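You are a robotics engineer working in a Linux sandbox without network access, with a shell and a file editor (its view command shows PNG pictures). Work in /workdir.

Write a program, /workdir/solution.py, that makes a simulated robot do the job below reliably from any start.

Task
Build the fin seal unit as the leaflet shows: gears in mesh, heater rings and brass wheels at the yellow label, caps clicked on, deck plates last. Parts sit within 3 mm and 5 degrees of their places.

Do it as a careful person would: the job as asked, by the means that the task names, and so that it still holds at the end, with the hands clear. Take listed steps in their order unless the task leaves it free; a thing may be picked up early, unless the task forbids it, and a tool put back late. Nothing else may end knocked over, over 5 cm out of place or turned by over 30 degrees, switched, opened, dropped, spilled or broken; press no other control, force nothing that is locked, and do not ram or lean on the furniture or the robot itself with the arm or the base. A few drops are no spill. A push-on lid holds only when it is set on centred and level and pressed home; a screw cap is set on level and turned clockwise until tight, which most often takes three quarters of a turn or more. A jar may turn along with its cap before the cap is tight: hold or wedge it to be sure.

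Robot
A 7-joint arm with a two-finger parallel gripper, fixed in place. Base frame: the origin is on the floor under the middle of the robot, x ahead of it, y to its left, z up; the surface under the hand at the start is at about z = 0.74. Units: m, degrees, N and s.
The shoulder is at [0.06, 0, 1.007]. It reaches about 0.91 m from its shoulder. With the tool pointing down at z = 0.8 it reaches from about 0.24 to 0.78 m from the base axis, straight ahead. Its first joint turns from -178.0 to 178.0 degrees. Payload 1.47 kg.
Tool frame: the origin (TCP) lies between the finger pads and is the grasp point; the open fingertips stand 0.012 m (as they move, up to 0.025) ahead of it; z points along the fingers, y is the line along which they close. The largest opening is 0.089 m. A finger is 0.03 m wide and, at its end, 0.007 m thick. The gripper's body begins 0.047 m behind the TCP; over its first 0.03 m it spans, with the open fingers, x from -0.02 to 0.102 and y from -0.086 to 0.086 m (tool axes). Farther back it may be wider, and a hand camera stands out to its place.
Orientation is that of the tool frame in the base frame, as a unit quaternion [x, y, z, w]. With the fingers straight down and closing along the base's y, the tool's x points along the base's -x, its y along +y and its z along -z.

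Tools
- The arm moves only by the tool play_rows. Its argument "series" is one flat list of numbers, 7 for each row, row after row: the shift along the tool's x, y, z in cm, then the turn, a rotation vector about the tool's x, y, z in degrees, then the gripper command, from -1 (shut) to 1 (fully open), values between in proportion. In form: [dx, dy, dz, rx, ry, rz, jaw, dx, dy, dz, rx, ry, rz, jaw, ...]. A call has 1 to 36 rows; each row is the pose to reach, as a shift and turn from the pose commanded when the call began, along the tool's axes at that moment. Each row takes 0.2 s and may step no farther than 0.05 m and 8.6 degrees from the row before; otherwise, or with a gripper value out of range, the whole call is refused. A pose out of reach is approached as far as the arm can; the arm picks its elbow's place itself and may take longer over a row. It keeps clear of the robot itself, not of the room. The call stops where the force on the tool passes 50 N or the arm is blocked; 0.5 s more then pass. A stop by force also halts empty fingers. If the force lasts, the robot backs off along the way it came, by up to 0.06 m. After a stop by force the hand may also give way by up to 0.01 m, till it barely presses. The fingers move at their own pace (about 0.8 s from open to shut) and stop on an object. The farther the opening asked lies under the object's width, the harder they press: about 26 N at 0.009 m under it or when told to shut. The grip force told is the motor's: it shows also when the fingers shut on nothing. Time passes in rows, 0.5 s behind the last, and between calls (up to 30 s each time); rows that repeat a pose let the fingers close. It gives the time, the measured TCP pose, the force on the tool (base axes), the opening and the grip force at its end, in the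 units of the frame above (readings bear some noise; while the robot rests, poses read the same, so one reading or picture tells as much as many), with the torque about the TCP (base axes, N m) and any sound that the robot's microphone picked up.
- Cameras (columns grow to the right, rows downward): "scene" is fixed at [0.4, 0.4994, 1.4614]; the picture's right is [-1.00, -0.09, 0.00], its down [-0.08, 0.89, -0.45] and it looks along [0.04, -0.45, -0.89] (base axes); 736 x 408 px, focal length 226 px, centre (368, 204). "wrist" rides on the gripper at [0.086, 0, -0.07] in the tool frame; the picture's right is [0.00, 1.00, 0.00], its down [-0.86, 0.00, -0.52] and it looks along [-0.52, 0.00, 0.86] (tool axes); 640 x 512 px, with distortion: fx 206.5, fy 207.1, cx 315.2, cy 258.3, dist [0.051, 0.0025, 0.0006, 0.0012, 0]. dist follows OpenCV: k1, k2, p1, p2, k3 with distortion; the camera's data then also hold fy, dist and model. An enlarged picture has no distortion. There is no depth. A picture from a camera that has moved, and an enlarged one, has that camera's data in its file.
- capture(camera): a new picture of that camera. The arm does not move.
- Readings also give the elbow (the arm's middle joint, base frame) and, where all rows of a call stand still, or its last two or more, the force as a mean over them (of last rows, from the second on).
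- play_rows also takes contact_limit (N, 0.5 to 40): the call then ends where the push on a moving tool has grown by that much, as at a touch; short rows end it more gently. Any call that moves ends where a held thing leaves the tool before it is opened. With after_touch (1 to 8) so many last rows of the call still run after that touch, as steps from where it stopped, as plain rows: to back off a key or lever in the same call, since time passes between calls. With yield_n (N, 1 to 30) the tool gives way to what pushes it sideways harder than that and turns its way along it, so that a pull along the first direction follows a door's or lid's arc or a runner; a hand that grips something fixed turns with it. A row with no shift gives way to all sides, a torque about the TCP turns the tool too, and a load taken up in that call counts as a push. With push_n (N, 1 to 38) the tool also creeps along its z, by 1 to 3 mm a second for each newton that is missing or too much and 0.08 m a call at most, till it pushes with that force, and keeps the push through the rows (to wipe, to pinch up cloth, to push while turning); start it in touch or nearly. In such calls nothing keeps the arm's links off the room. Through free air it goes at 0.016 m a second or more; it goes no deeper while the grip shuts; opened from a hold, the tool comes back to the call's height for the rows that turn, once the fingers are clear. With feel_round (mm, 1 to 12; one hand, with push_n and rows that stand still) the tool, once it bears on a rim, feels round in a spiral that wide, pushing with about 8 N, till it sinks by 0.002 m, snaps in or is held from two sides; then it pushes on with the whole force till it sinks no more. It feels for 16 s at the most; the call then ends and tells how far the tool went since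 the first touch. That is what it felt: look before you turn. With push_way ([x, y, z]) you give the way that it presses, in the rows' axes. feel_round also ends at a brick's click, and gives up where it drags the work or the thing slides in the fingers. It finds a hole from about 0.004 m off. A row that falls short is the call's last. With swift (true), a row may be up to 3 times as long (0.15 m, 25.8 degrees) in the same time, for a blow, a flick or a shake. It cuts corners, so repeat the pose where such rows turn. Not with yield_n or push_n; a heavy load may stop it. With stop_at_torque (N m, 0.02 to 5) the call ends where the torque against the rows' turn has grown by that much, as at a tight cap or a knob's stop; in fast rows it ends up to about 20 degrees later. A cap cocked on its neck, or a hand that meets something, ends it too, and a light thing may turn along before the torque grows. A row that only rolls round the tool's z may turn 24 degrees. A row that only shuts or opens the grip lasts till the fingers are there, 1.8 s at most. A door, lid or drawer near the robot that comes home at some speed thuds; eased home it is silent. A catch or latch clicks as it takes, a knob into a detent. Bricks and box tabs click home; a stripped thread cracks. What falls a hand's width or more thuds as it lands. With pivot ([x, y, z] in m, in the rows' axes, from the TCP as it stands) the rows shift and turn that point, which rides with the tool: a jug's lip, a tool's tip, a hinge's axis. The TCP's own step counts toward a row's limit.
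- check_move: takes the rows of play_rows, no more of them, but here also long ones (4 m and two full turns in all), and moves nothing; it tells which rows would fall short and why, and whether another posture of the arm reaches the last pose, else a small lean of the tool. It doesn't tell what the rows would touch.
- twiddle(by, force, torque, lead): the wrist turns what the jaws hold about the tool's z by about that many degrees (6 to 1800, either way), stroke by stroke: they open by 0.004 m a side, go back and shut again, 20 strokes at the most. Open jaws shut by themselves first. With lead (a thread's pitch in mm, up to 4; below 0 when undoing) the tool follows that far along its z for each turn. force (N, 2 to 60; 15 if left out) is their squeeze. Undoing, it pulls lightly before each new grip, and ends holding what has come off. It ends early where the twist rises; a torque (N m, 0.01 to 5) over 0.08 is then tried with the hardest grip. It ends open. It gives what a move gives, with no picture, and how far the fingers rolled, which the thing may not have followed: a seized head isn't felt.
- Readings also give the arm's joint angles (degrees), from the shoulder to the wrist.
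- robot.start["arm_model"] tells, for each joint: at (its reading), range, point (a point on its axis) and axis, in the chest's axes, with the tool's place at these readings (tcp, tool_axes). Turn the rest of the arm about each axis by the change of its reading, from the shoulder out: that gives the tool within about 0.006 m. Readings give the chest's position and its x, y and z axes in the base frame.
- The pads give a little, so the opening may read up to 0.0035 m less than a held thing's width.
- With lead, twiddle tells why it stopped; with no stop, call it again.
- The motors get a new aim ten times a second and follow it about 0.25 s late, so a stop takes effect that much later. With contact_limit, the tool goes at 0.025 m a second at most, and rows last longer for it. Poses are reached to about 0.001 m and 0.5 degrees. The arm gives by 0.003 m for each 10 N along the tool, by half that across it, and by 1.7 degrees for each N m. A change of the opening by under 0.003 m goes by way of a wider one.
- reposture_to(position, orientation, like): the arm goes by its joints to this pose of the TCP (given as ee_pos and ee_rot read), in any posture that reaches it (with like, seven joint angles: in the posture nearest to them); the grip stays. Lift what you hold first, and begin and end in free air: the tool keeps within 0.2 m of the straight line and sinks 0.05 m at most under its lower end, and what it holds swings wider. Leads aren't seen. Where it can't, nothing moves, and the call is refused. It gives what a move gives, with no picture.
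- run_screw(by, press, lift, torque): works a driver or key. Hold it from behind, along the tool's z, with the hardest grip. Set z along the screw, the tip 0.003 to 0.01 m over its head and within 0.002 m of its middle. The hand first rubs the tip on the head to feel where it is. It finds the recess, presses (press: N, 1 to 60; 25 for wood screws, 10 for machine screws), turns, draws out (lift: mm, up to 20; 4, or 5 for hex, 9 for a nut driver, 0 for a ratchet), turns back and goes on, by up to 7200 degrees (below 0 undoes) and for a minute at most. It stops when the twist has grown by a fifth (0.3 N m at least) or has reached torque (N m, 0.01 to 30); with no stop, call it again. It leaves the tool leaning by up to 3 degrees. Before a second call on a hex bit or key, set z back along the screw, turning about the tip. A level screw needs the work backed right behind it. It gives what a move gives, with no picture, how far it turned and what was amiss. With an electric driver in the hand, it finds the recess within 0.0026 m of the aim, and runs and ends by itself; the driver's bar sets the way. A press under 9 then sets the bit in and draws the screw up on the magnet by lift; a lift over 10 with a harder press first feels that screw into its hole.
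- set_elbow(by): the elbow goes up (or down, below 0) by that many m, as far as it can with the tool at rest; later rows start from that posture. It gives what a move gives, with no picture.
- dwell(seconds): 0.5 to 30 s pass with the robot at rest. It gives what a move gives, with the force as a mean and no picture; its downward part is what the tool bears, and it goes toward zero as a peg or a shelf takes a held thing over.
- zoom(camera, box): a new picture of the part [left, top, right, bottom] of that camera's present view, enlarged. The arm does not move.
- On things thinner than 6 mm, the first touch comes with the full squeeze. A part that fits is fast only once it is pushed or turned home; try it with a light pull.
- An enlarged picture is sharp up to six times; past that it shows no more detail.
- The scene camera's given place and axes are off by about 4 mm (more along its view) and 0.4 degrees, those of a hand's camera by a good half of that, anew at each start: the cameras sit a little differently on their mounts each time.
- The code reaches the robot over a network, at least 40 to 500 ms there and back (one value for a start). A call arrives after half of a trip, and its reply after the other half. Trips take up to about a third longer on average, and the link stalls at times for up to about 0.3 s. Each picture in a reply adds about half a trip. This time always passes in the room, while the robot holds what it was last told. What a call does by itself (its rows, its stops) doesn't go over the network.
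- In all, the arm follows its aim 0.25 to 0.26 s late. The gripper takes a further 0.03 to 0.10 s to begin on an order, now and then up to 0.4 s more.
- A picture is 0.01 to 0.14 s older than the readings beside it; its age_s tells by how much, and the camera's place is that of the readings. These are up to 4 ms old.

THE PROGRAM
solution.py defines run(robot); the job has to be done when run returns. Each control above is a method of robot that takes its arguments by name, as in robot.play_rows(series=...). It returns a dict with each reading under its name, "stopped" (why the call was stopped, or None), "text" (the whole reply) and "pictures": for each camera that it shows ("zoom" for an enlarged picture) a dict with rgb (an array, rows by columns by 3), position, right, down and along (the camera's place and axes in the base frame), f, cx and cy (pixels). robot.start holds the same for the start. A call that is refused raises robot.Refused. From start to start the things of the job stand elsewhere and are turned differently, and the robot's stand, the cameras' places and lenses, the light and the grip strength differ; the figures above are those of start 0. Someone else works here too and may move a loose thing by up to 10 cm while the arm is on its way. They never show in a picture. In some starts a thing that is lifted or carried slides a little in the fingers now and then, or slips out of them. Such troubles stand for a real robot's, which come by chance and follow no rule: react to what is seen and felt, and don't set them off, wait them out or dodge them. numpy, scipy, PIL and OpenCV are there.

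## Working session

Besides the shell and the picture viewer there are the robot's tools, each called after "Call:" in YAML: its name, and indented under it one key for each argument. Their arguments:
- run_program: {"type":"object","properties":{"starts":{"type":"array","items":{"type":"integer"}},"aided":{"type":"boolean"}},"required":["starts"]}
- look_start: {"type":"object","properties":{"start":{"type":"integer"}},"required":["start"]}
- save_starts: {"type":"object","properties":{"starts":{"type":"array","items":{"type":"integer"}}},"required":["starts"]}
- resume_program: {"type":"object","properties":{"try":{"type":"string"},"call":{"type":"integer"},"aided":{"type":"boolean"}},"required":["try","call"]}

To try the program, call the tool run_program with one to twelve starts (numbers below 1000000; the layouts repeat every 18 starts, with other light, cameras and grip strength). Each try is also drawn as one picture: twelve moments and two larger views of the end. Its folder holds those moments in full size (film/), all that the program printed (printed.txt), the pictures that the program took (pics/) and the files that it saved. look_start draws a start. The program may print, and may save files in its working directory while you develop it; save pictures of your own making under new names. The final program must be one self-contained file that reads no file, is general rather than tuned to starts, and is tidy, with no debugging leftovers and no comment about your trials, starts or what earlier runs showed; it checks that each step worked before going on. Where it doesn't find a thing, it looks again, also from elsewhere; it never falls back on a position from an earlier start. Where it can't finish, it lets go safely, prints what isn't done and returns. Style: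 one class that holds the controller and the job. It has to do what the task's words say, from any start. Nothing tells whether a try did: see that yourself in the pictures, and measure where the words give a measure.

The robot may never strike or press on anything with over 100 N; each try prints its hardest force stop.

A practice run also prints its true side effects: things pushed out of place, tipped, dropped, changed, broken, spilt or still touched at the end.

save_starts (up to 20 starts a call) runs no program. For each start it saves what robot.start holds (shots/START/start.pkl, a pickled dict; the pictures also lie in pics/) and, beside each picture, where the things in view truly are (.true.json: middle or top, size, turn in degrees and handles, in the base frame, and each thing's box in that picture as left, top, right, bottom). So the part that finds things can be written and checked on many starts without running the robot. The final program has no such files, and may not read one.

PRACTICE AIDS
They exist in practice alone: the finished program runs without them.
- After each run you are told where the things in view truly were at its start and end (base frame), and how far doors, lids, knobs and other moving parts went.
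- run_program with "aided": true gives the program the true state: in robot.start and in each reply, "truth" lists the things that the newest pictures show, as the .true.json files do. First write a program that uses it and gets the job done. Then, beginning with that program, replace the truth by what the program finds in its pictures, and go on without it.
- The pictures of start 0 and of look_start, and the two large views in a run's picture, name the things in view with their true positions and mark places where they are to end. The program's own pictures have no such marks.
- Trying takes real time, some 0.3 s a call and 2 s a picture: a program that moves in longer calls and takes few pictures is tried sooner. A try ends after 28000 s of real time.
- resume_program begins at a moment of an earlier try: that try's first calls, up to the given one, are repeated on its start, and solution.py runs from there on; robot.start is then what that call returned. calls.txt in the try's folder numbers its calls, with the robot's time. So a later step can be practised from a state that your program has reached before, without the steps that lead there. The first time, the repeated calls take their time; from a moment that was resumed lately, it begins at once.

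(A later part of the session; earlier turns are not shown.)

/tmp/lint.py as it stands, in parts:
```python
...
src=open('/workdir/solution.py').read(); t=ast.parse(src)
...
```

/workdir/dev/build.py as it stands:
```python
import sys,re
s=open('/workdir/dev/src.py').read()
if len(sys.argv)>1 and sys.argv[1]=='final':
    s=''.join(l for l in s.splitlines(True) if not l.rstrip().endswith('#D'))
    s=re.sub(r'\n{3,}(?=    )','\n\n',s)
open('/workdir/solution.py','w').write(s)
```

View /workdir/pics/b.png

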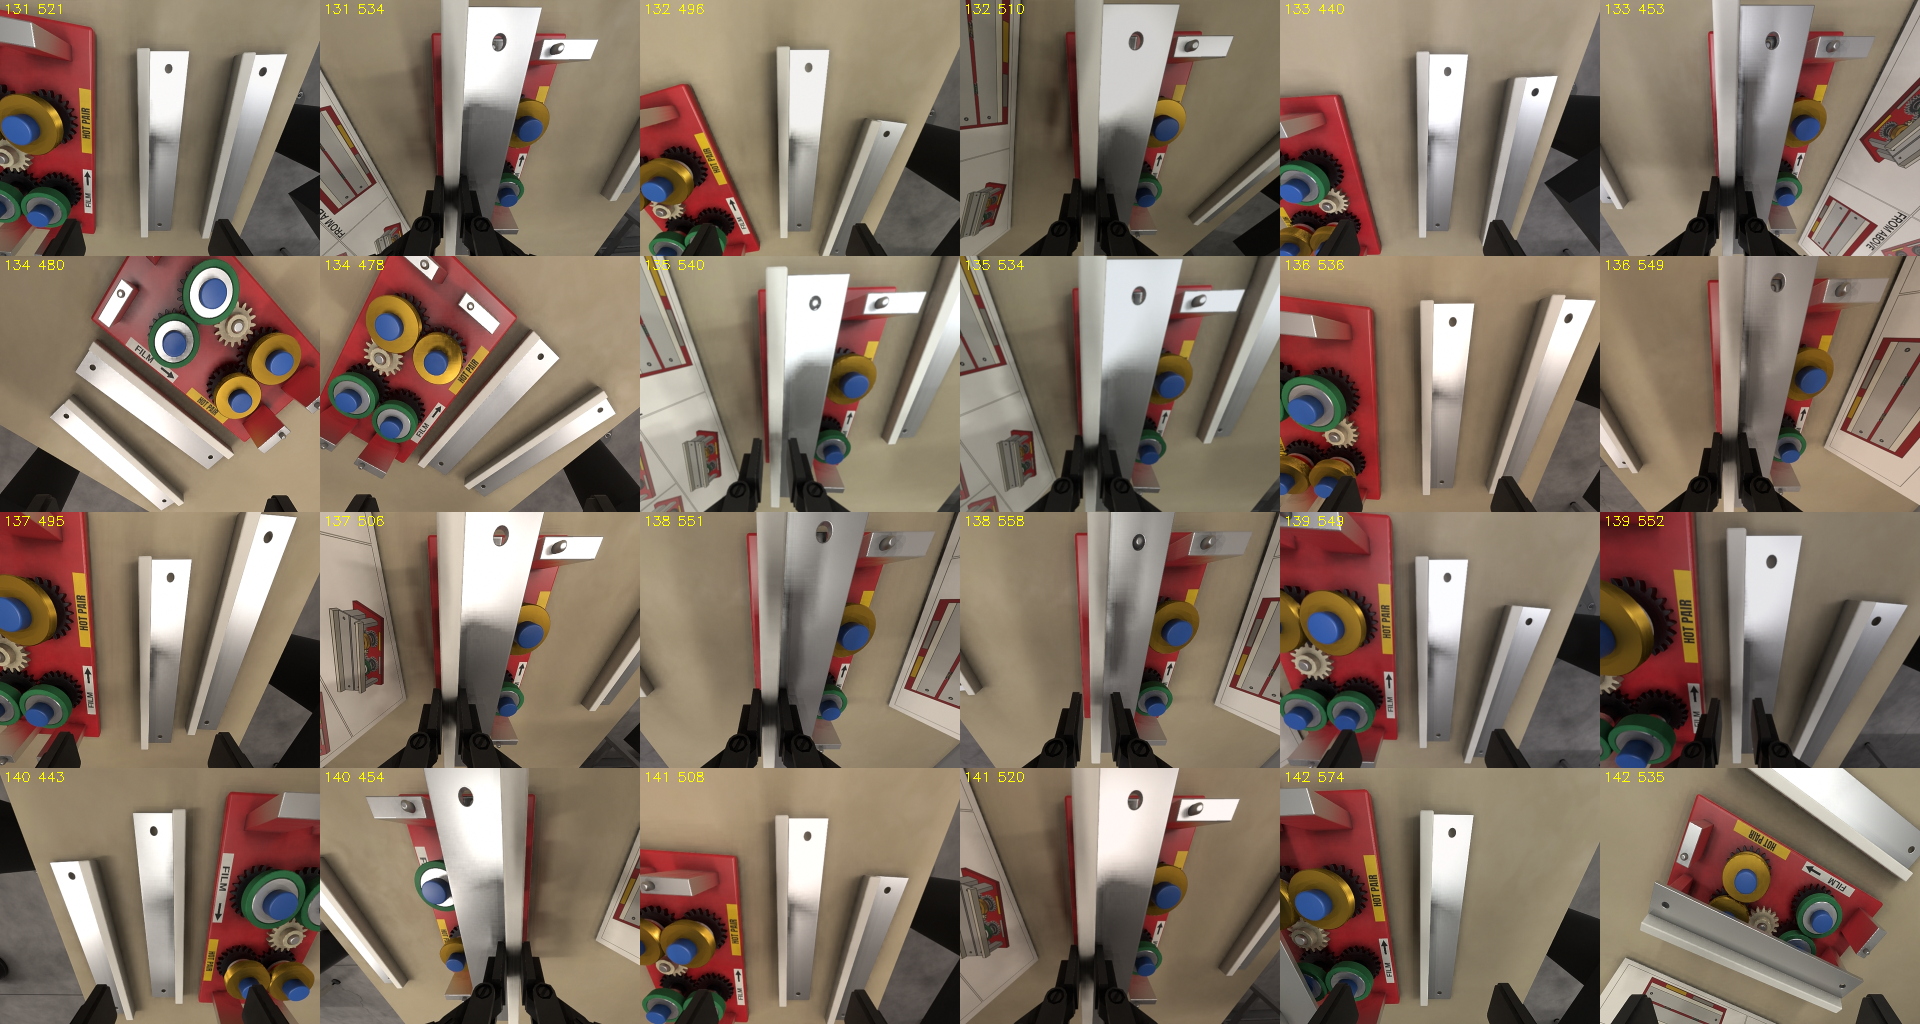

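View /workdir/pics/a.png

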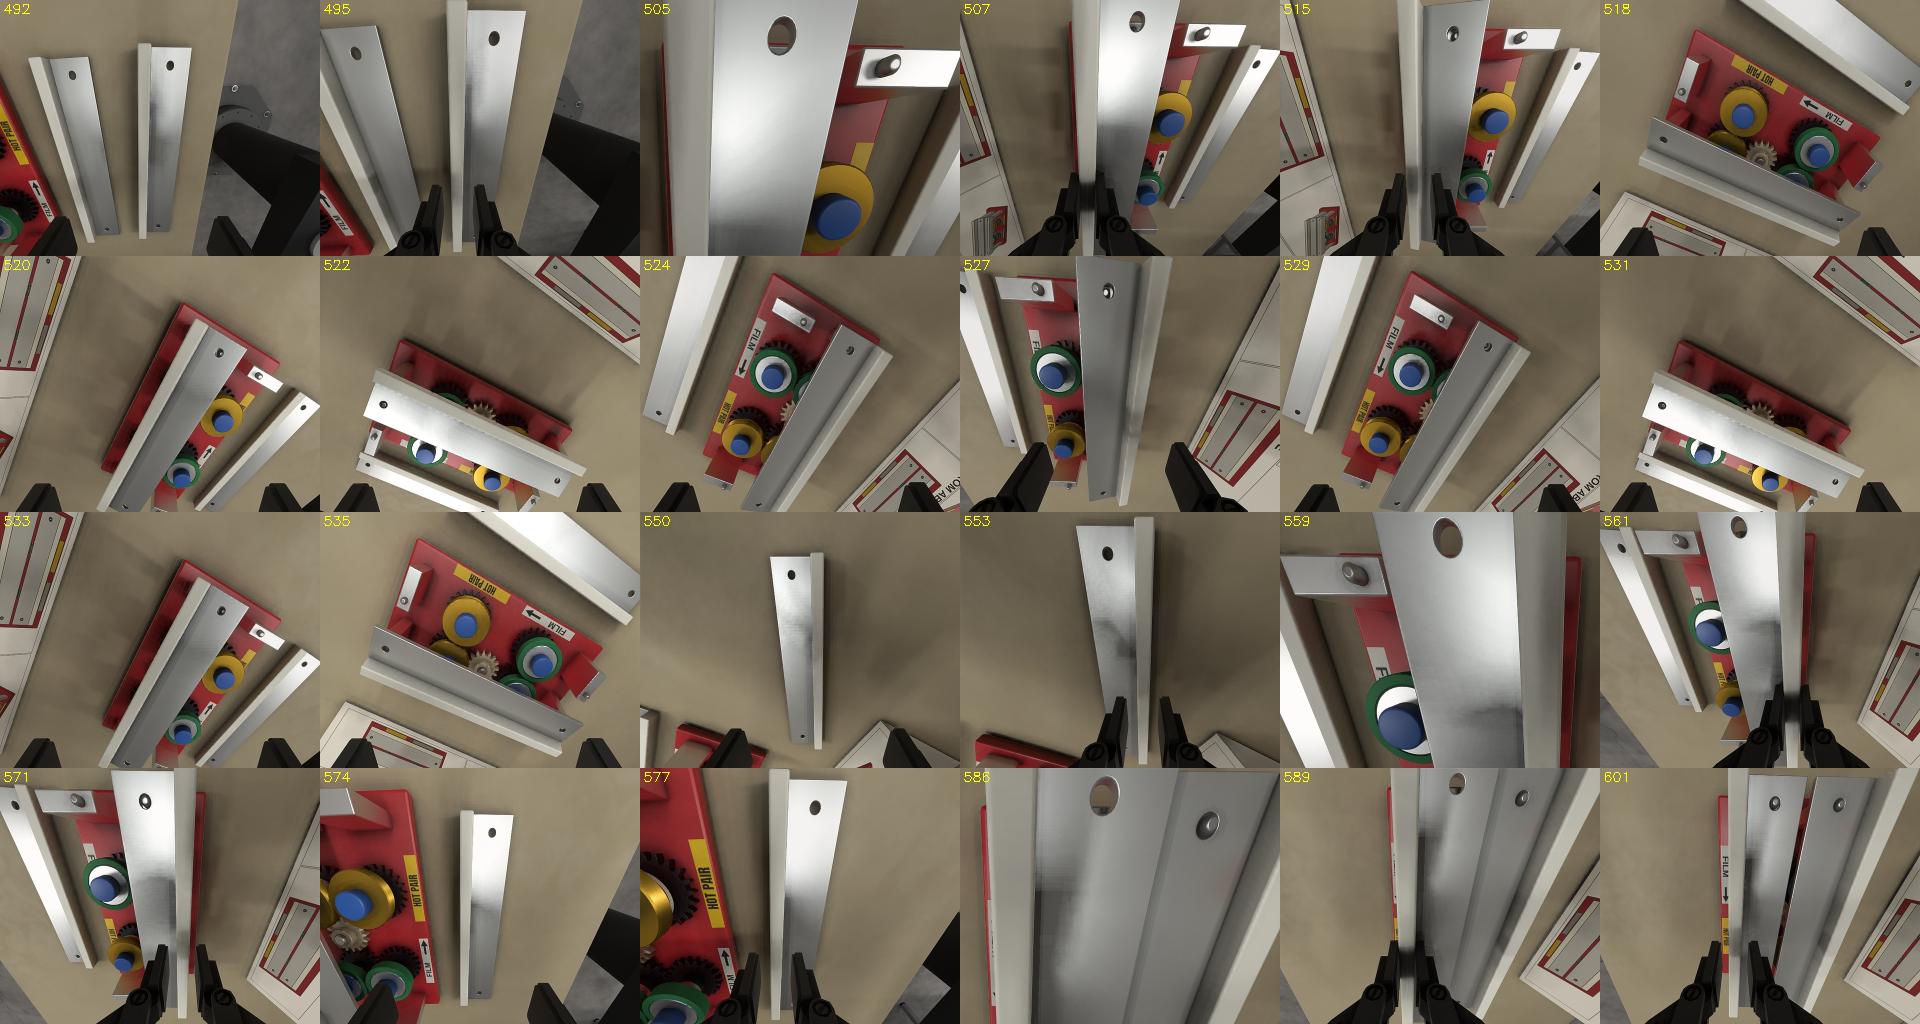

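```bash
cd /workdir && python3 - <<'EOF'
import ast,re
s=open('solution.py').read(); t=ast.parse(s)
for f in ast.walk(t):
    if isinstance(f,ast.FunctionDef):
        st={n.id for n in ast.walk(f) if isinstance(n,ast.Name) and isinstance(n.ctx,ast.Store)}|{a.arg for a in f.args.args}
        ld={n.id for n in ast.walk(f) if isinstance(n,ast.Name) and isinstance(n.ctx,ast.Load)}
        if st-ld-{'_'}: print('unused',f.name,st-ld-{'_'})
        b=f.body
        if len(b)>1 and isinstance(b[-1],ast.Return) and isinstance(b[-2],ast.Assign) and b[-1].value is not None and ast.unparse(b[-1].value)==ast.unparse(b[-2].targets[0]): print('assign-return',f.name)
        if len(re.findall(r'\b'+f.name+r'\b',s))<2: print('never called',f.name)
for a in set(re.findall(r'self\.(\w+)',s)):
    if len(re.findall(r'\b'+a+r'\b',s))<2: print('attr once',a)
for c in set(re.findall(r'\b[A-Z][A-Z_]{2,}\b',s)):
    if len(re.findall(r'\b'+c+r'\b',s))<2: print('const once',c)
EOF
grep -n '#' solution.py | cut -c1-150; grep -n 'print(' solution.py; sed -n '/def visible/,/def silhouette/p' solution.py
```

```text
never called __init__
assign-return choose_pose
assign-return lower
const once CHAIN_APPROX_NONE
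const once ZYX
const once WARP_INVERSE_MAP
const once TCP
const once RETR_EXTERNAL
13:# A frame is a place and an orientation. A part's frame lies in the middle of its underside.
16:# The part in the hand: its frame in the tool's as it was taken and as it is now, and the width of the grip.
19:# grip: width between the fingers; floor: height of the part's surface under the fingertips;
20:# band: radii of the face whose colour tells the kind; rims: radii of the edges on its top.
37:# The base's x runs along its length, toward the yellow label's end; the labels lie at -y.
47:# A deck plate's x runs along its length; the rail lies at +y. On its back, it slopes by BACK_SLOPE degrees.
51:# The places in the leaflet's order: kind, place on the base, turn in degrees.
93:        # The table's hue in this light follows from that of the gripper's body, at the picture's foot.
114:    # ---------------------------------------------------------------- geometry
196:    # ---------------------------------------------------------------- the hand's room
336:    # ---------------------------------------------------------------- motion
448:    # ---------------------------------------------------------------- pictures
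555:    # ---------------------------------------------------------------- finding things
747:    # ---------------------------------------------------------------- measuring by edges
940:        # A camera that sits a little aside on its mount sees the base off by the same shift from every side.
962:        # The camera's seat is known now, so the same pictures give truer places.
966:    # ---------------------------------------------------------------- finding a part that lies anyhow
1080:            # Only the sheet's colour counts, so that the rail's does not favour one face over the other.
1160:        # One face is easily taken for the other, so each pose is also tried turned over and a thickness aside.
1286:    # ---------------------------------------------------------------- picking
1445:    # ---------------------------------------------------------------- picking up a stray
1663:    # ---------------------------------------------------------------- putting down
1715:    # ---------------------------------------------------------------- fitting
1881:    # ---------------------------------------------------------------- the job
1929:                print(f"Attempt {attempt + 1}: {trouble}.")
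1937:            print("The hand could not withdraw.")
1939:        print("Not fitted: " + ", ".join(missing) if missing else "The fin seal unit is built.")
    def visible(self, view, name, frame):
        """The edges of a thing that lie in the picture and are not behind the fingers."""
        edges = self.edges(name, self.local(frame, view["position"]))
        points = self.place(frame, edges[:, :3])
        uv = self.project(view, points)
        shown = ((uv > 6) & (uv < np.subtract(view["rgb"].shape[1::-1], 6))).all(1)
        eye = self.local(view["tool"], view["position"])
        way = self.local(view["tool"], points) - eye
        for x in (0.015, 0.0, -0.015):
            share = np.clip((x - eye[0]) / np.minimum(way[:, :1], -1e-6), 0.5, 1)
            crossing = self.place(view["tool"], eye + share * way)
            shown &= self.hand_gaps(view["tool"], view["opening"], crossing)[:, :3].min(1) > 0.8 * MM
        for plate in view["plates"] if name == "base" else []:
            eye, far = self.local(plate, view["position"]), self.local(plate, points)
            for z in (0, KINDS["deck plate"].height):
                crossing = eye + (far - eye) * (z - eye[2]) / (far[:, 2:] - eye[2])
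                shown &= (np.abs(crossing[:, :2]) > np.add(PLATE_HALF, MM)).any(1)
        return edges[shown]

    def normals(self, view, frame, edges):
        """Where the edges lie in the picture, and the directions across them."""
        points = self.place(frame, edges[:, :3])
        uv = self.project(view, points)
        along = self.project(view, points + 1e-4 * frame.rot.apply(edges[:, 3:])) - uv
        return uv, along[:, ::-1] * [-1, 1] / np.linalg.norm(along, axis=1, keepdims=True)

    def strength(self, slopes, uv, normals):
        """How sharply the picture changes across each direction."""
        weights = np.stack([normals[:, 0] ** 2, 2 * normals[:, 0] * normals[:, 1], normals[:, 1] ** 2], 1)
        return np.sqrt(np.maximum((self.sample(slopes, uv) * weights).sum(-1), 0))

    @staticmethod
    def scale(view, frame):
        """Pixels to a metre, at the thing."""
        return view["f"] / ((frame.pos - view["position"]) @ view["axes"][2])

    def best_match(self, view, name, frames, shifts):
        """Of the frames, each moved by each shift, the one whose edges fit the picture best."""
        blur = max(0.7, 0.35 * MM * self.scale(view, frames[0]))
        slopes = cv2.GaussianBlur(view["slopes"], (0, 0), blur)
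        best = (-1, None)
        for frame in frames:
            edges = self.visible(view, name, frame)
            if len(edges) < 12:
                continue
            _, normals = self.normals(view, frame, edges)
            uv = self.project(view, self.place(frame, edges[:, :3]) + shifts[:, None])
            across = self.strength(slopes, uv, normals)
            along = self.strength(slopes, uv, normals[:, ::-1] * [-1, 1])
            scores = ((across - along) / (across + along + 0.02)).mean(1)
            if scores.max() > best[0]:
                best = scores.max(), Frame(frame.pos + shifts[scores.argmax()], frame.rot)
        if best[1] is None:
            raise RuntimeError(f"the {name} is out of view")
        return best[1]

    def fit(self, views, name, frame, freedom, ranges, axes=None, calibrate=False):
        """Fits a thing's edges to the pictures; gives its frame and the share of edges that agree.

        freedom holds how far it may shift (m) along and turn (degrees) about the axes (its own, if none);
        ranges holds how far from each edge the picture is searched, round by round.
        """
        spread = np.r_[freedom[:3], np.radians(freedom[3:]), [0.006] * 3 * calibrate, [0.004] * 3 * calibrate]
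        shown = [self.visible(view, name, frame) for view in views]
        if sum(map(len, shown)) < 12:
            return frame, 0.0
        mount, x, axes = self.mount, np.zeros(len(spread)), frame.rot if axes is None else axes

        def unpack(x):
            x = x * spread
            moved = Frame(frame.pos + axes.apply(x[:3]), Rotation.from_rotvec(axes.apply(x[3:6])) * frame.rot)
            return moved, mount + x[6:] if calibrate else mount

        def misses(x, matches):
            moved, seat = unpack(x)
            return np.concatenate([((self.project(view, self.place(moved, edges[:, :3]), seat) - uv) * n).sum(1)
                                   for view, edges, (uv, n, _) in zip(views, shown, matches)])

        for reach in ranges:
            moved, self.mount = unpack(x)
            matches = [self.nearest_edges(view, moved, edges, reach) for view, edges in zip(views, shown)]
            clear = np.concatenate([match[2] for match in matches])
            noise = np.concatenate([np.full(len(edges), 0.3 + 0.12 * reach * self.scale(view, moved))
                                    for view, edges in zip(views, shown)])
            for _ in range(4):
                miss = misses(x, matches)
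                slope = np.array([misses(x + 1e-3 * e, matches) - miss for e in np.eye(len(x))]).T / 1e-3
                weight = clear / (noise ** 2 + miss ** 2) / 4
                x -= np.linalg.solve(slope.T * weight @ slope + np.eye(len(x)), slope.T * weight @ miss + x)
        moved, self.mount = unpack(x)
        matches = [self.nearest_edges(view, moved, edges, max(0.7 * MM, ranges[-1]))
                   for view, edges in zip(views, shown)]
        agree = np.abs(misses(x, matches)) < np.maximum(2 * noise, 0.6 * MM * self.scale(views[0], moved))
        return moved, float((agree & np.concatenate([match[2] for match in matches])).mean())

    def nearest_edges(self, view, frame, edges, reach):
        """For each point of a model's edges, the picture's edge beside it and whether there is one."""
        uv, normals = self.normals(view, frame, edges)
        span = max(2.0, reach * self.scale(view, frame))
        steps = np.arange(-span - 0.5, span + 0.75, 0.5)
        across = self.strength(view["slopes"], uv + steps[:, None, None] * normals, normals)
        peaks = (across[1:-1] >= across[2:]) & (across[1:-1] > across[:-2])
        rating = np.sqrt(across[1:-1]) * peaks * np.exp(-(steps[1:-1, None] / span) ** 2)
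        at, each = rating.argmax(0) + 1, np.arange(len(uv))
        before, peak, after = (across[at + i, each] for i in (-1, 0, 1))
        offset = steps[at] + np.clip(0.25 * (before - after) / np.minimum(before - 2 * peak + after, -1e-9), -0.5, 0.5)
        found = uv + offset[:, None] * normals
        along = self.strength(view["slopes"], found, normals[:, ::-1] * [-1, 1])
        return found, normals, (rating.max(0) > 0) & (peak > 0.012) & (peak > 1.5 * along)

    @staticmethod
    def grid(reach, step):
        span = np.arange(-reach, reach + step / 2, step)
        return np.array([[x, y, 0] for x in span for y in span])

    def measure(self, view, name, frame):
        """The exact frame of a level part that lies within a few millimetres of the given one."""
        kind = KINDS[name]
        if name == "deck plate":
            turns = np.add.outer([0, 180], np.arange(-2.5, 2.6, 0.5)).ravel()
            shifts = self.grid(8 * MM, 0.8 * MM)
        else:
            turns = np.arange(9) * 40 / kind.teeth if kind.teeth else [0]
            shifts = self.grid(5 * MM, 0.5 * MM)
        frame = self.best_match(view, name, [Frame(frame.pos, self.spin(t) * frame.rot) for t in turns], shifts)
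        turn = 3.0 if len(turns) > 1 else 0.0
        return self.fit([view], name, frame, (2 * MM, 2 * MM, 0, 0, 0, turn), (1.0 * MM, 0.7 * MM, 0.5 * MM))

    def span(self, name, frame, margin):
        """Points round a thing, for a picture that takes it in."""
        points = self.surface(name)
        return self.place(frame, points[:, :3] + margin * points[:, 3:] * [1, 1, 0])

    def overlook(self, point, heading, tilt, distance, above=0.34):
        """The pose from which the hand's camera sees the point that far above the picture's middle."""
        rot = self.downward(heading, tilt)
        sight = self.eye_axes.T @ [0, -above, np.sqrt(1 - above ** 2)]
        return self.in_reach(Frame(point - rot.apply(self.eye + distance * sight), rot))

    def measure_base(self):
        """Views the base from all sides. The first time, that also gives the table and the camera's seat."""
        views, bearing, first = [], self.polar(self.base.pos)[1], not self.mount.any()
        for turn, tilt in ((140, 0), (70, 28), (0, 0), (-70, 28), (-140, 0)):
            self.travel(self.overlook(self.base.pos + 0.04 * UP, bearing + turn, tilt, 0.27))
            views.append(self.look(self.span("base", self.base, 0.015), 230 if self.held else 290))
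        views = [view for view in views if len(self.visible(view, "base", self.base)) > 20]
        turned = [Frame(self.base.pos, self.spin(t) * self.base.rot) for t in np.arange(-3, 3.1, 0.5)]
        matches = [self.best_match(view, "base", turned, self.grid(14 * MM, MM)) for view in views]
        # A camera that sits a little aside on its mount sees the base off by the same shift from every side.
        terms = np.vstack([np.c_[np.eye(2), view["axes"][:2, :2].T * -first] for view in views])
        x, y, *aside = np.linalg.lstsq(terms, np.ravel([match.pos[:2] for match in matches]), rcond=None)[0]
        self.mount[3:5] += aside
        frame = self.flat((x, y), np.median([self.wrap(self.yaw(match.rot) - self.yaw(self.base.rot))
                                             for match in matches]) + self.yaw(self.base.rot))
        for ranges in ((5, 4, 3), (3, 2, 1.5, 1, 1)):
            frame, share = self.fit(views, "base", frame, (0.01, 0.01, 0.01 * first, 0, 0, 3),
                                    np.multiply(ranges, MM), calibrate=first)
        if share > 0.5:
            self.base, self.table = frame, frame.pos[2]
        elif first:
            self.mount = np.zeros(6)
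        return share > 0.5

    def locate_base(self):
        """Measures the base where it is thought to be; if it is not there, searches for it."""
        if self.base is not None and self.measure_base():
            return
        views = self.survey(with_base=True)
        if self.base is None or not self.measure_base():
            raise RuntimeError("the base was not found")
        # The camera's seat is known now, so the same pictures give truer places.
        self.loose = [part for part in self.loose if part.get("stray")]
        self.digest(views)

    # ---------------------------------------------------------------- finding a part that lies anyhow

    def silhouette(self, view, points, margin):
```

```bash
cd /workdir && python3 - <<'EOF'
import re
s=open('dev/src.py').read()
for fn in ('choose_pose','lower'):
    a=s.index(f'    def {fn}('); b=s.index('\n\n    def ',a)
    body=[l for l in s[a:b].split('\n') if not l.endswith('#D')]
    var=body[-1].split()[-1]
    i=max(k for k,l in enumerate(body) if l.startswith(f'        {var} = '))
    body[i]=body[i].replace(f'{var} = ','return ',1)
    s=s[:a]+'\n'.join(body[:-1])+s[b:]
open('dev/src.py','w').write(s)
EOF
python3 dev/build.py final && python3 /tmp/lint.py; awk 'length>120' solution.py; diff dev/solution_final_042.py solution.py; python3 -c "import solution; print('imports')"
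```

```text
[]
1727,1728c1727
<         tool = max(tools, key=lambda tool: self.rate(tool, kind.grip + 0.008, obstacles))
<         return tool
---
>         return max(tools, key=lambda tool: self.rate(tool, kind.grip + 0.008, obstacles))
1773,1774c1772
<         left = self.measured().pos[2] - tool.pos[2]
<         return left
---
>         return self.measured().pos[2] - tool.pos[2]
imports
```

Call:
run_program:
  starts: [129,143,144,145,146,147,148,149,150,151,152,153]

```text
start 129: the program ran to its end; ended at 893 s after 507 calls; force stops 0; side effects: none; picture: runs/043_start129/film.png
truly, at the start (base frame, m): fin seal base middle [0.589, 0.306, 0.783], turned 125.0 degrees; steel gear middle [0.303, 0.313, 0.749], turned 68.0 degrees; plain spacer middle [0.16, 0.571, 0.747], turned -103.0 degrees; green pulling wheel middle [0.615, 0.001, 0.746], turned 40.0 degrees; steel gear middle [0.2, 0.474, 0.749], turned 109.0 degrees; plain spacer middle [0.461, 0.407, 0.747], turned 61.0 degrees; green pulling wheel middle [0.648, 0.107, 0.746], turned -43.0 degrees; steel gear middle [0.373, 0.381, 0.749], turned -34.0 degrees; heater ring middle [0.731, -0.215, 0.747], turned -112.0 degrees; brass sealing wheel middle [0.681, -0.064, 0.746], turned 71.0 degrees; steel gear middle [0.306, 0.511, 0.749], turned 27.0 degrees; heater ring middle [0.789, -0.071, 0.747], turned -50.0 degrees; brass sealing wheel middle [0.708, 0.036, 0.746], turned 101.0 degrees; nylon idler gear middle [0.42, 0.45, 0.749], turned 26.0 degrees; deck plate middle [0.442, 0.093, 0.75], turned -45.0 degrees; deck plate middle [0.496, 0.147, 0.75], turned -41.0 degrees
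truly, at the end (base frame, m): fin seal base middle [0.589, 0.306, 0.783], turned 125.0 degrees; green pulling wheel middle [0.635, 0.283, 0.796], turned 35.0 degrees; green pulling wheel middle [0.595, 0.255, 0.796], turned -78.0 degrees; steel gear middle [0.595, 0.255, 0.766], turned -98.0 degrees; brass sealing wheel middle [0.543, 0.329, 0.796], turned 5.0 degrees; steel gear middle [0.543, 0.329, 0.766], turned 47.0 degrees; brass sealing wheel middle [0.584, 0.357, 0.796], turned -171.0 degrees; nylon idler gear middle [0.569, 0.292, 0.766], turned 12.0 degrees; deck plate middle [0.566, 0.29, 0.83], turned 125.0 degrees; deck plate middle [0.612, 0.321, 0.83], turned -55.0 degrees
Attempt 1: the steel gear is not between the fingers.
The fin seal unit is built.

start 143: the program ran to its end; ended at 729 s after 520 calls; force stops 0; side effects: none; picture: runs/043_start143/film.png
truly, at the start (base frame, m): fin seal base middle [0.67, -0.164, 0.783], turned -94.0 degrees; steel gear middle [0.41, 0.114, 0.749], turned 147.0 degrees; plain spacer middle [0.647, 0.274, 0.747], turned -92.0 degrees; green pulling wheel middle [0.417, -0.253, 0.746], turned 90.0 degrees; steel gear middle [0.445, 0.244, 0.749], turned 6.0 degrees; plain spacer middle [0.375, 0.257, 0.747], turned 70.0 degrees; green pulling wheel middle [0.529, -0.284, 0.746], turned -23.0 degrees; steel gear middle [0.59, 0.057, 0.749], turned -103.0 degrees; heater ring middle [0.503, -0.514, 0.747], turned 20.0 degrees; brass sealing wheel middle [0.396, -0.41, 0.746], turned -29.0 degrees; steel gear middle [0.538, 0.198, 0.749], turned -120.0 degrees; heater ring middle [0.644, -0.544, 0.747], turned -155.0 degrees; brass sealing wheel middle [0.549, -0.385, 0.746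], turned 46.0 degrees; nylon idler gear middle [0.71, 0.082, 0.749], turned -109.0 degrees; deck plate middle [0.379, -0.084, 0.75], turned -88.0 degrees; deck plate middle [0.508, -0.093, 0.75], turned -91.0 degrees
truly, at the end (base frame, m): fin seal base middle [0.67, -0.164, 0.783], turned -94.0 degrees; steel gear middle [0.642, -0.207, 0.766], turned -96.0 degrees; green pulling wheel middle [0.649, -0.117, 0.796], turned 82.0 degrees; steel gear middle [0.649, -0.117, 0.766], turned 15.0 degrees; green pulling wheel middle [0.698, -0.12, 0.796], turned -61.0 degrees; steel gear middle [0.699, -0.12, 0.766], turned -157.0 degrees; heater ring middle [0.692, -0.21, 0.783], turned 14.0 degrees; brass sealing wheel middle [0.692, -0.21, 0.796], turned -67.0 degrees; steel gear middle [0.692, -0.21, 0.766], turned -103.0 degrees; heater ring middle [0.642, -0.207, 0.783], turned -151.0 degrees; brass sealing wheel middle [0.643, -0.207, 0.796], turned 23.0 degrees; nylon idler gear middle [0.696, -0.165, 0.766], turned -116.0 degrees; deck plate middle [0.642, -0.162, 0.83], turned 86.0 degrees; deck plate middle [0.698, -0.165, 0.83], turned -94.0 degrees
Attempt 1: the steel gear does not lie as it was seen.
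Attempt 1: the spacer slipped out of the fingers.
The fin seal unit is built.

start 144: the program ran to its end; ended at 731 s after 508 calls; force stops 0; side effects: none; picture: runs/043_start144/film.png
truly, at the start (base frame, m): fin seal base middle [0.611, 0.106, 0.783], turned 92.0 degrees; steel gear middle [0.435, 0.3, 0.749], turned -90.0 degrees; plain spacer middle [0.514, 0.64, 0.747], turned -48.0 degrees; green pulling wheel middle [0.508, -0.161, 0.746], turned 45.0 degrees; steel gear middle [0.36, 0.308, 0.749], turned 96.0 degrees; plain spacer middle [0.378, 0.385, 0.747], turned 127.0 degrees; green pulling wheel middle [0.484, -0.077, 0.746], turned 20.0 degrees; steel gear middle [0.552, 0.301, 0.749], turned 168.0 degrees; heater ring middle [0.531, -0.416, 0.747], turned 105.0 degrees; brass sealing wheel middle [0.4, -0.195, 0.746], turned 85.0 degrees; steel gear middle [0.538, 0.409, 0.749], turned -45.0 degrees; heater ring middle [0.601, -0.184, 0.747], turned 82.0 degrees; brass sealing wheel middle [0.603, -0.112, 0.746], turned 139.0 degrees; nylon idler gear middle [0.69, 0.287, 0.749], turned -78.0 degrees; deck plate middle [0.393, 0.115, 0.75], turned -81.0 degrees; deck plate middle [0.476, 0.1, 0.75], turned -90.0 degrees
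truly, at the end (base frame, m): fin seal base middle [0.611, 0.106, 0.783], turned 92.0 degrees; green pulling wheel middle [0.637, 0.062, 0.796], turned 111.0 degrees; steel gear middle [0.585, 0.151, 0.766], turned 101.0 degrees; green pulling wheel middle [0.587, 0.061, 0.796], turned 106.0 degrees; steel gear middle [0.588, 0.061, 0.766], turned 100.0 degrees; brass sealing wheel middle [0.635, 0.152, 0.796], turned 169.0 degrees; heater ring middle [0.585, 0.151, 0.783], turned -24.0 degrees; brass sealing wheel middle [0.585, 0.151, 0.796], turned -138.0 degrees; nylon idler gear middle [0.586, 0.106, 0.766], turned -89.0 degrees; deck plate middle [0.64, 0.108, 0.83], turned -88.0 degrees; deck plate middle [0.583, 0.106, 0.83], turned 91.0 degrees
Attempt 1: the steel gear slipped out of the fingers.
Attempt 1: the spacer slipped out of the fingers.
Attempt 1: the green wheel does not lie as it was seen.
The fin seal unit is built.

start 145: the program ran to its end; ended at 754 s after 455 calls; force stops 0; side effects: none; picture: runs/043_start145/film.png
truly, at the start (base frame, m): fin seal base middle [0.6, -0.05, 0.783], turned -90.0 degrees; steel gear middle [0.439, 0.156, 0.749], turned -126.0 degrees; plain spacer middle [0.558, 0.366, 0.747], turned 157.0 degrees; green pulling wheel middle [0.431, -0.213, 0.746], turned 178.0 degrees; steel gear middle [0.432, 0.256, 0.749], turned -91.0 degrees; plain spacer middle [0.708, 0.202, 0.747], turned -45.0 degrees; green pulling wheel middle [0.553, -0.255, 0.746], turned -165.0 degrees; steel gear middle [0.552, 0.135, 0.749], turned 80.0 degrees; heater ring middle [0.381, -0.454, 0.747], turned 171.0 degrees; brass sealing wheel middle [0.412, -0.317, 0.746], turned -90.0 degrees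; steel gear middle [0.535, 0.242, 0.749], turned -169.0 degrees; heater ring middle [0.448, -0.491, 0.747], turned -88.0 degrees; brass sealing wheel middle [0.567, -0.331, 0.746], turned -107.0 degrees; nylon idler gear middle [0.718, 0.097, 0.749], turned 115.0 degrees; deck plate middle [0.387, -0.05, 0.75], turned -88.0 degrees; deck plate middle [0.476, -0.05, 0.75], turned -90.0 degrees
truly, at the end (base frame, m): fin seal base middle [0.6, -0.05, 0.783], turned -90.0 degrees; steel gear middle [0.625, -0.095, 0.766], turned 170.0 degrees; green pulling wheel middle [0.575, -0.005, 0.796], turned -112.0 degrees; steel gear middle [0.625, -0.005, 0.766], turned -171.0 degrees; green pulling wheel middle [0.625, -0.005, 0.796], turned -31.0 degrees; steel gear middle [0.575, -0.095, 0.766], turned 18.0 degrees; heater ring middle [0.625, -0.095, 0.783], turned 176.0 degrees; brass sealing wheel middle [0.625, -0.095, 0.796], turned -116.0 degrees; steel gear middle [0.575, -0.005, 0.766], turned -52.0 degrees; brass sealing wheel middle [0.575, -0.095, 0.796], turned -134.0 degrees; nylon idler gear middle [0.625, -0.05, 0.766], turned 113.0 degrees; deck plate middle [0.572, -0.051, 0.83], turned 90.0 degrees; deck plate middle [0.628, -0.05, 0.83], turned -90.0 degrees
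The fin seal unit is built.

start 146: the program ran to its end; ended at 708 s after 475 calls; force stops 0; side effects: none; picture: runs/043_start146/film.png
truly, at the start (base frame, m): fin seal base middle [0.673, -0.122, 0.783], turned -99.0 degrees; steel gear middle [0.463, 0.053, 0.749], turned -109.0 degrees; plain spacer middle [0.413, 0.224, 0.747], turned -32.0 degrees; green pulling wheel middle [0.404, -0.341, 0.746], turned 179.0 degrees; steel gear middle [0.485, 0.196, 0.749], turned 28.0 degrees; plain spacer middle [0.438, 0.338, 0.747], turned 59.0 degrees; green pulling wheel middle [0.582, -0.314, 0.746], turned -16.0 degrees; steel gear middle [0.593, 0.07, 0.749], turned -51.0 degrees; heater ring middle [0.449, -0.496, 0.747], turned -88.0 degrees; brass sealing wheel middle [0.491, -0.34, 0.746], turned -89.0 degrees; steel gear middle [0.611, 0.23, 0.749], turned -44.0 degrees; heater ring middle [0.642, -0.476, 0.747], turned -78.0 degrees; brass sealing wheel middle [0.494, -0.418, 0.746], turned -129.0 degrees; nylon idler gear middle [0.685, 0.073, 0.749], turned 140.0 degrees; deck plate middle [0.448, -0.159, 0.75], turned -91.0 degrees; deck plate middle [0.532, -0.131, 0.75], turned -93.0 degrees
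truly, at the end (base frame, m): fin seal base middle [0.673, -0.122, 0.783], turned -99.0 degrees; steel gear middle [0.655, -0.074, 0.766], turned -81.0 degrees; green pulling wheel middle [0.705, -0.081, 0.796], turned -71.0 degrees; steel gear middle [0.691, -0.17, 0.766], turned 36.0 degrees; green pulling wheel middle [0.655, -0.073, 0.796], turned -36.0 degrees; steel gear middle [0.705, -0.081, 0.766], turned -109.0 degrees; heater ring middle [0.691, -0.17, 0.783], turned 5.0 degrees; brass sealing wheel middle [0.642, -0.162, 0.796], turned -117.0 degrees; steel gear middle [0.642, -0.162, 0.766], turned 64.0 degrees; heater ring middle [0.642, -0.162, 0.783], turned -29.0 degrees; brass sealing wheel middle [0.691, -0.17, 0.796], turned -171.0 degrees; nylon idler gear middle [0.698, -0.125, 0.766], turned 126.0 degrees; deck plate middle [0.646, -0.118, 0.83], turned 81.0 degrees; deck plate middle [0.701, -0.126, 0.83], turned -99.0 degrees
Attempt 1: the steel gear does not lie as it was seen.
The fin seal unit is built.

start 147: the program ran to its end; ended at 749 s after 531 calls; force stops 0; side effects: none; picture: runs/043_start147/film.png
truly, at the start (base frame, m): fin seal base middle [0.589, 0.306, 0.783], turned 125.0 degrees; steel gear middle [0.303, 0.313, 0.749], turned 68.0 degrees; plain spacer middle [0.16, 0.571, 0.747], turned -103.0 degrees; green pulling wheel middle [0.615, 0.001, 0.746], turned 40.0 degrees; steel gear middle [0.2, 0.474, 0.749], turned 109.0 degrees; plain spacer middle [0.461, 0.407, 0.747], turned 61.0 degrees; green pulling wheel middle [0.648, 0.107, 0.746], turned -43.0 degrees; steel gear middle [0.373, 0.381, 0.749], turned -34.0 degrees; heater ring middle [0.731, -0.215, 0.747], turned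 -112.0 degrees; brass sealing wheel middle [0.681, -0.064, 0.746], turned 71.0 degrees; steel gear middle [0.306, 0.511, 0.749], turned 27.0 degrees; heater ring middle [0.789, -0.071, 0.747], turned -50.0 degrees; brass sealing wheel middle [0.708, 0.036, 0.746], turned 101.0 degrees; nylon idler gear middle [0.42, 0.45, 0.749], turned 26.0 degrees; deck plate middle [0.442, 0.093, 0.75], turned -45.0 degrees; deck plate middle [0.496, 0.147, 0.75], turned -41.0 degrees
truly, at the end (base frame, m): fin seal base middle [0.589, 0.306, 0.783], turned 125.0 degrees; steel gear middle [0.584, 0.357, 0.766], turned 85.0 degrees; green pulling wheel middle [0.595, 0.255, 0.796], turned 5.0 degrees; steel gear middle [0.543, 0.329, 0.766], turned 118.0 degrees; green pulling wheel middle [0.635, 0.283, 0.796], turned -16.0 degrees; steel gear middle [0.595, 0.255, 0.766], turned -81.0 degrees; heater ring middle [0.543, 0.328, 0.783], turned 167.0 degrees; brass sealing wheel middle [0.543, 0.328, 0.796], turned -139.0 degrees; steel gear middle [0.635, 0.284, 0.766], turned 51.0 degrees; brass sealing wheel middle [0.584, 0.357, 0.796], turned 82.0 degrees; nylon idler gear middle [0.569, 0.292, 0.766], turned 58.0 degrees; deck plate middle [0.566, 0.29, 0.83], turned 125.0 degrees; deck plate middle [0.611, 0.322, 0.83], turned -55.0 degrees
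Attempt 1: the heater ring does not lie as it was seen.
Attempt 1: the spacer slipped out of the fingers.
The fin seal unit is built.

start 148: the program ran to its end; ended at 874 s after 522 calls; force stops 0; side effects: none; picture: runs/043_start148/film.png
truly, at the start (base frame, m): fin seal base middle [0.614, -0.201, 0.783], turned -90.0 degrees; steel gear middle [0.416, -0.016, 0.749], turned -100.0 degrees; plain spacer middle [0.548, 0.283, 0.747], turned 107.0 degrees; green pulling wheel middle [0.376, -0.391, 0.746], turned -101.0 degrees; steel gear middle [0.441, 0.075, 0.749], turned 37.0 degrees; plain spacer middle [0.528, 0.239, 0.747], turned -118.0 degrees; green pulling wheel middle [0.546, -0.413, 0.746], turned -50.0 degrees; steel gear middle [0.549, -0.018, 0.749], turned -84.0 degrees; heater ring middle [0.504, -0.561, 0.747], turned 11.0 degrees; brass sealing wheel middle [0.458, -0.442, 0.746], turned -49.0 degrees; steel gear middle [0.553, 0.163, 0.749], turned 15.0 degrees; heater ring middle [0.487, -0.631, 0.747], turned 50.0 degrees; brass sealing wheel middle [0.585, -0.5, 0.746], turned 119.0 degrees; nylon idler gear middle [0.634, 0.057, 0.749], turned 95.0 degrees; deck plate middle [0.376, -0.195, 0.75], turned -90.0 degrees; deck plate middle [0.47, -0.191, 0.75], turned -84.0 degrees
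truly, at the end (base frame, m): fin seal base middle [0.614, -0.201, 0.783], turned -90.0 degrees; steel gear middle [0.589, -0.245, 0.766], turned 35.0 degrees; green pulling wheel middle [0.639, -0.156, 0.796], turned -120.0 degrees; steel gear middle [0.639, -0.246, 0.766], turned -10.0 degrees; green pulling wheel middle [0.589, -0.155, 0.796], turned -35.0 degrees; steel gear middle [0.64, -0.156, 0.766], turned -116.0 degrees; heater ring middle [0.639, -0.246, 0.783], turned 9.0 degrees; brass sealing wheel middle [0.639, -0.246, 0.796], turned -84.0 degrees; steel gear middle [0.589, -0.155, 0.766], turned -145.0 degrees; brass sealing wheel middle [0.589, -0.246, 0.796], turned 105.0 degrees; nylon idler gear middle [0.639, -0.201, 0.766], turned 89.0 degrees; deck plate middle [0.642, -0.201, 0.83], turned -90.0 degrees; deck plate middle [0.586, -0.201, 0.83], turned 89.0 degrees; fin seal leaflet middle [0.818, -0.141, 0.873], turned -93.0 degrees
The fin seal unit is built.

start 149: the program ran to its end; ended at 959 s after 527 calls; force stops 0; side effects: none; picture: runs/043_start149/film.png
truly, at the start (base frame, m): fin seal base middle [0.525, 0.428, 0.783], turned -54.0 degrees; steel gear middle [0.233, 0.409, 0.749], turned 81.0 degrees; plain spacer middle [0.164, 0.438, 0.747], turned -105.0 degrees; green pulling wheel middle [0.514, 0.168, 0.746], turned 51.0 degrees; steel gear middle [0.15, 0.517, 0.749], turned 43.0 degrees; plain spacer middle [0.105, 0.67, 0.747], turned -62.0 degrees; green pulling wheel middle [0.578, 0.226, 0.746], turned -40.0 degrees; steel gear middle [0.359, 0.549, 0.749], turned -16.0 degrees; heater ring middle [0.732, 0.047, 0.747], turned -7.0 degrees; brass sealing wheel middle [0.619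, 0.1, 0.746], turned -80.0 degrees; steel gear middle [0.276, 0.498, 0.749], turned 173.0 degrees; heater ring middle [0.863, 0.11, 0.747], turned 162.0 degrees; brass sealing wheel middle [0.689, 0.252, 0.746], turned -173.0 degrees; nylon idler gear middle [0.411, 0.657, 0.749], turned -172.0 degrees; deck plate middle [0.337, 0.27, 0.75], turned -44.0 degrees; deck plate middle [0.407, 0.337, 0.75], turned -45.0 degrees
truly, at the end (base frame, m): fin seal base middle [0.525, 0.428, 0.783], turned -54.0 degrees; steel gear middle [0.532, 0.377, 0.766], turned 91.0 degrees; green pulling wheel middle [0.478, 0.449, 0.796], turned 110.0 degrees; steel gear middle [0.572, 0.407, 0.766], turned 45.0 degrees; green pulling wheel middle [0.519, 0.479, 0.796], turned 11.0 degrees; steel gear middle [0.478, 0.449, 0.766], turned 177.0 degrees; heater ring middle [0.532, 0.377, 0.783], turned 27.0 degrees; brass sealing wheel middle [0.572, 0.407, 0.796], turned 18.0 degrees; steel gear middle [0.518, 0.479, 0.766], turned 102.0 degrees; heater ring middle [0.572, 0.407, 0.783], turned 169.0 degrees; brass sealing wheel middle [0.532, 0.377, 0.796], turned -106.0 degrees; nylon idler gear middle [0.546, 0.443, 0.766], turned 170.0 degrees; deck plate middle [0.503, 0.411, 0.83], turned 126.0 degrees; deck plate middle [0.548, 0.444, 0.83], turned -54.0 degrees; shaft cap middle [0.519, 0.479, 0.81], turned 56.0 degrees; shaft cap middle [0.572, 0.407, 0.81], turned -163.0 degrees
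The fin seal unit is built.

start 150: the program ran to its end; ended at 849 s after 583 calls; force stops 0; side effects: none; picture: runs/043_start150/film.png
truly, at the start (base frame, m): fin seal base middle [0.672, -0.03, 0.783], turned -74.0 degrees; steel gear middle [0.441, 0.176, 0.749], turned -161.0 degrees; plain spacer middle [0.677, 0.19, 0.747], turned 122.0 degrees; green pulling wheel middle [0.419, -0.327, 0.746], turned 174.0 degrees; steel gear middle [0.428, 0.294, 0.749], turned -125.0 degrees; plain spacer middle [0.62, 0.381, 0.747], turned 180.0 degrees; green pulling wheel middle [0.502, -0.27, 0.746], turned 154.0 degrees; steel gear middle [0.558, 0.154, 0.749], turned 0.0 degrees; heater ring middle [0.519, -0.435, 0.747], turned 82.0 degrees; brass sealing wheel middle [0.523, -0.357, 0.746], turned -107.0 degrees; steel gear middle [0.537, 0.279, 0.749], turned -87.0 degrees; heater ring middle [0.645, -0.499, 0.747], turned 125.0 degrees; brass sealing wheel middle [0.61, -0.367, 0.746], turned 10.0 degrees; nylon idler gear middle [0.757, 0.189, 0.749], turned -176.0 degrees; deck plate middle [0.433, -0.026, 0.75], turned -94.0 degrees; deck plate middle [0.521, -0.084, 0.75], turned -87.0 degrees
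truly, at the end (base frame, m): fin seal base middle [0.672, -0.03, 0.783], turned -74.0 degrees; steel gear middle [0.708, -0.066, 0.766], turned 151.0 degrees; green pulling wheel middle [0.683, 0.02, 0.796], turned 156.0 degrees; steel gear middle [0.683, 0.02, 0.766], turned -173.0 degrees; green pulling wheel middle [0.635, 0.006, 0.796], turned 160.0 degrees; steel gear middle [0.66, -0.08, 0.766], turned 178.0 degrees; brass sealing wheel middle [0.708, -0.066, 0.796], turned -133.0 degrees; steel gear middle [0.635, 0.007, 0.766], turned 124.0 degrees; brass sealing wheel middle [0.66, -0.08, 0.796], turned 8.0 degrees; nylon idler gear middle [0.696, -0.023, 0.766], turned 172.0 degrees; deck plate middle [0.645, -0.037, 0.83], turned 106.0 degrees; deck plate middle [0.699, -0.022, 0.83], turned -74.0 degrees
Attempt 1: the steel gear does not lie as it was seen.
Attempt 1: the heater ring sits badly in the fingers.
Attempt 1: the deck plate slipped out of the fingers.
The fin seal unit is built.

start 151: the program ran to its end; ended at 734 s after 460 calls; force stops 0; side effects: none; picture: runs/043_start151/film.png
truly, at the start (base frame, m): fin seal base middle [0.446, 0.46, 0.783], turned 136.0 degrees; steel gear middle [0.152, 0.397, 0.749], turned -93.0 degrees; plain spacer middle [0.056, 0.525, 0.747], turned 32.0 degrees; green pulling wheel middle [0.478, 0.153, 0.746], turned 54.0 degrees; steel gear middle [0.138, 0.523, 0.749], turned -133.0 degrees; plain spacer middle [0.009, 0.494, 0.747], turned -139.0 degrees; green pulling wheel middle [0.55, 0.279, 0.746], turned -37.0 degrees; steel gear middle [0.25, 0.529, 0.749], turned 160.0 degrees; heater ring middle [0.751, 0.021, 0.747], turned 136.0 degrees; brass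 sealing wheel middle [0.525, 0.09, 0.746], turned 54.0 degrees; steel gear middle [0.2, 0.598, 0.749], turned 36.0 degrees; heater ring middle [0.665, 0.219, 0.747], turned 112.0 degrees; brass sealing wheel middle [0.589, 0.168, 0.746], turned -34.0 degrees; nylon idler gear middle [0.309, 0.597, 0.749], turned -46.0 degrees; deck plate middle [0.268, 0.257, 0.75], turned -44.0 degrees; deck plate middle [0.354, 0.312, 0.75], turned -47.0 degrees
truly, at the end (base frame, m): fin seal base middle [0.446, 0.46, 0.783], turned 136.0 degrees; green pulling wheel middle [0.461, 0.411, 0.796], turned -170.0 degrees; steel gear middle [0.461, 0.411, 0.766], turned 146.0 degrees; green pulling wheel middle [0.496, 0.447, 0.796], turned -64.0 degrees; brass sealing wheel middle [0.396, 0.473, 0.796], turned 158.0 degrees; steel gear middle [0.396, 0.473, 0.766], turned 56.0 degrees; brass sealing wheel middle [0.431, 0.509, 0.796], turned 46.0 degrees; nylon idler gear middle [0.428, 0.442, 0.766], turned -66.0 degrees; deck plate middle [0.466, 0.48, 0.83], turned -44.0 degrees; deck plate middle [0.427, 0.439, 0.83], turned 136.0 degrees
Attempt 1: the deck plate slipped out of the fingers.
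The fin seal unit is built.

start 152: the program ran to its end; ended at 1381 s after 762 calls; force stops 0; side effects: none; picture: runs/043_start152/film.png
truly, at the start (base frame, m): fin seal base middle [0.648, -0.035, 0.783], turned -89.0 degrees; steel gear middle [0.453, 0.129, 0.749], turned 8.0 degrees; plain spacer middle [0.582, 0.291, 0.747], turned 147.0 degrees; green pulling wheel middle [0.456, -0.272, 0.746], turned -100.0 degrees; steel gear middle [0.473, 0.335, 0.749], turned 124.0 degrees; plain spacer middle [0.781, 0.221, 0.747], turned 60.0 degrees; green pulling wheel middle [0.542, -0.273, 0.746], turned 173.0 degrees; steel gear middle [0.653, 0.161, 0.749], turned -88.0 degrees; heater ring middle [0.486, -0.466, 0.747], turned -29.0 degrees; brass sealing wheel middle [0.466, -0.392, 0.746], turned 132.0 degrees; steel gear middle [0.573, 0.147, 0.749], turned -175.0 degrees; heater ring middle [0.571, -0.482, 0.747], turned -67.0 degrees; brass sealing wheel middle [0.66, -0.335, 0.746], turned 97.0 degrees; nylon idler gear middle [0.724, 0.171, 0.749], turned 95.0 degrees; deck plate middle [0.44, -0.051, 0.75], turned -100.0 degrees; deck plate middle [0.537, -0.044, 0.75], turned -90.0 degrees
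truly, at the end (base frame, m): fin seal base middle [0.648, -0.035, 0.783], turned -89.0 degrees; steel gear middle [0.622, 0.009, 0.766], turned -158.0 degrees; green pulling wheel middle [0.672, 0.011, 0.796], turned 4.0 degrees; steel gear middle [0.672, 0.011, 0.766], turned 46.0 degrees; green pulling wheel middle [0.622, 0.01, 0.796], turned 160.0 degrees; steel gear middle [0.674, -0.079, 0.766], turned -62.0 degrees; heater ring middle [0.624, -0.081, 0.783], turned 16.0 degrees; brass sealing wheel middle [0.674, -0.079, 0.796], turned 107.0 degrees; steel gear middle [0.624, -0.081, 0.766], turned 4.0 degrees; brass sealing wheel middle [0.624, -0.08, 0.796], turned 70.0 degrees; nylon idler gear middle [0.673, -0.034, 0.766], turned 91.0 degrees; deck plate middle [0.675, -0.035, 0.83], turned -89.0 degrees; deck plate middle [0.62, -0.036, 0.83], turned 91.0 degrees
Attempt 1: the idler does not lie as it was seen.
Attempt 2: the idler slipped out of the fingers.
Attempt 1: the deck plate slipped out of the fingers.
Attempt 1: the fingers cannot get at the deck plate.
Attempt 2: the fingers met something beside the deck plate.
Attempt 3: the fingers met something beside the deck plate.
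The fin seal unit is built.

start 153: the program ran to its end; ended at 928 s after 489 calls; force stops 0; side effects: none; picture: runs/043_start153/film.png
truly, at the start (base frame, m): fin seal base middle [0.729, -0.055, 0.783], turned -98.0 degrees; steel gear middle [0.542, 0.146, 0.749], turned 179.0 degrees; plain spacer middle [0.478, 0.352, 0.747], turned 166.0 degrees; green pulling wheel middle [0.483, -0.253, 0.746], turned -129.0 degrees; steel gear middle [0.515, 0.265, 0.749], turned -96.0 degrees; plain spacer middle [0.498, 0.205, 0.747], turned -50.0 degrees; green pulling wheel middle [0.606, -0.277, 0.746], turned -159.0 degrees; steel gear middle [0.644, 0.144, 0.749], turned 59.0 degrees; heater ring middle [0.514, -0.505, 0.747], turned 89.0 degrees; brass sealing wheel middle [0.485, -0.361, 0.746], turned 75.0 degrees; steel gear middle [0.641, 0.251, 0.749], turned -131.0 degrees; heater ring middle [0.664, -0.551, 0.747], turned -155.0 degrees; brass sealing wheel middle [0.608, -0.384, 0.746], turned -144.0 degrees; nylon idler gear middle [0.792, 0.164, 0.749], turned 81.0 degrees; deck plate middle [0.483, -0.042, 0.75], turned -83.0 degrees; deck plate middle [0.579, -0.086, 0.75], turned -92.0 degrees
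truly, at the end (base frame, m): fin seal base middle [0.729, -0.055, 0.783], turned -98.0 degrees; steel gear middle [0.698, -0.096, 0.766], turned -170.0 degrees; green pulling wheel middle [0.711, -0.007, 0.796], turned -60.0 degrees; steel gear middle [0.747, -0.103, 0.766], turned -89.0 degrees; green pulling wheel middle [0.76, -0.014, 0.796], turned -73.0 degrees; steel gear middle [0.76, -0.014, 0.766], turned 73.0 degrees; heater ring middle [0.698, -0.096, 0.783], turned 126.0 degrees; brass sealing wheel middle [0.747, -0.103, 0.796], turned 41.0 degrees; steel gear middle [0.711, -0.007, 0.766], turned -116.0 degrees; heater ring middle [0.747, -0.103, 0.783], turned 6.0 degrees; brass sealing wheel middle [0.698, -0.096, 0.796], turned -170.0 degrees; nylon idler gear middle [0.754, -0.059, 0.766], turned 59.0 degrees; deck plate middle [0.702, -0.051, 0.83], turned 82.0 degrees; deck plate middle [0.756, -0.059, 0.83], turned -98.0 degrees
Attempt 1: the heater ring is not between the fingers.
The fin seal unit is built.
```

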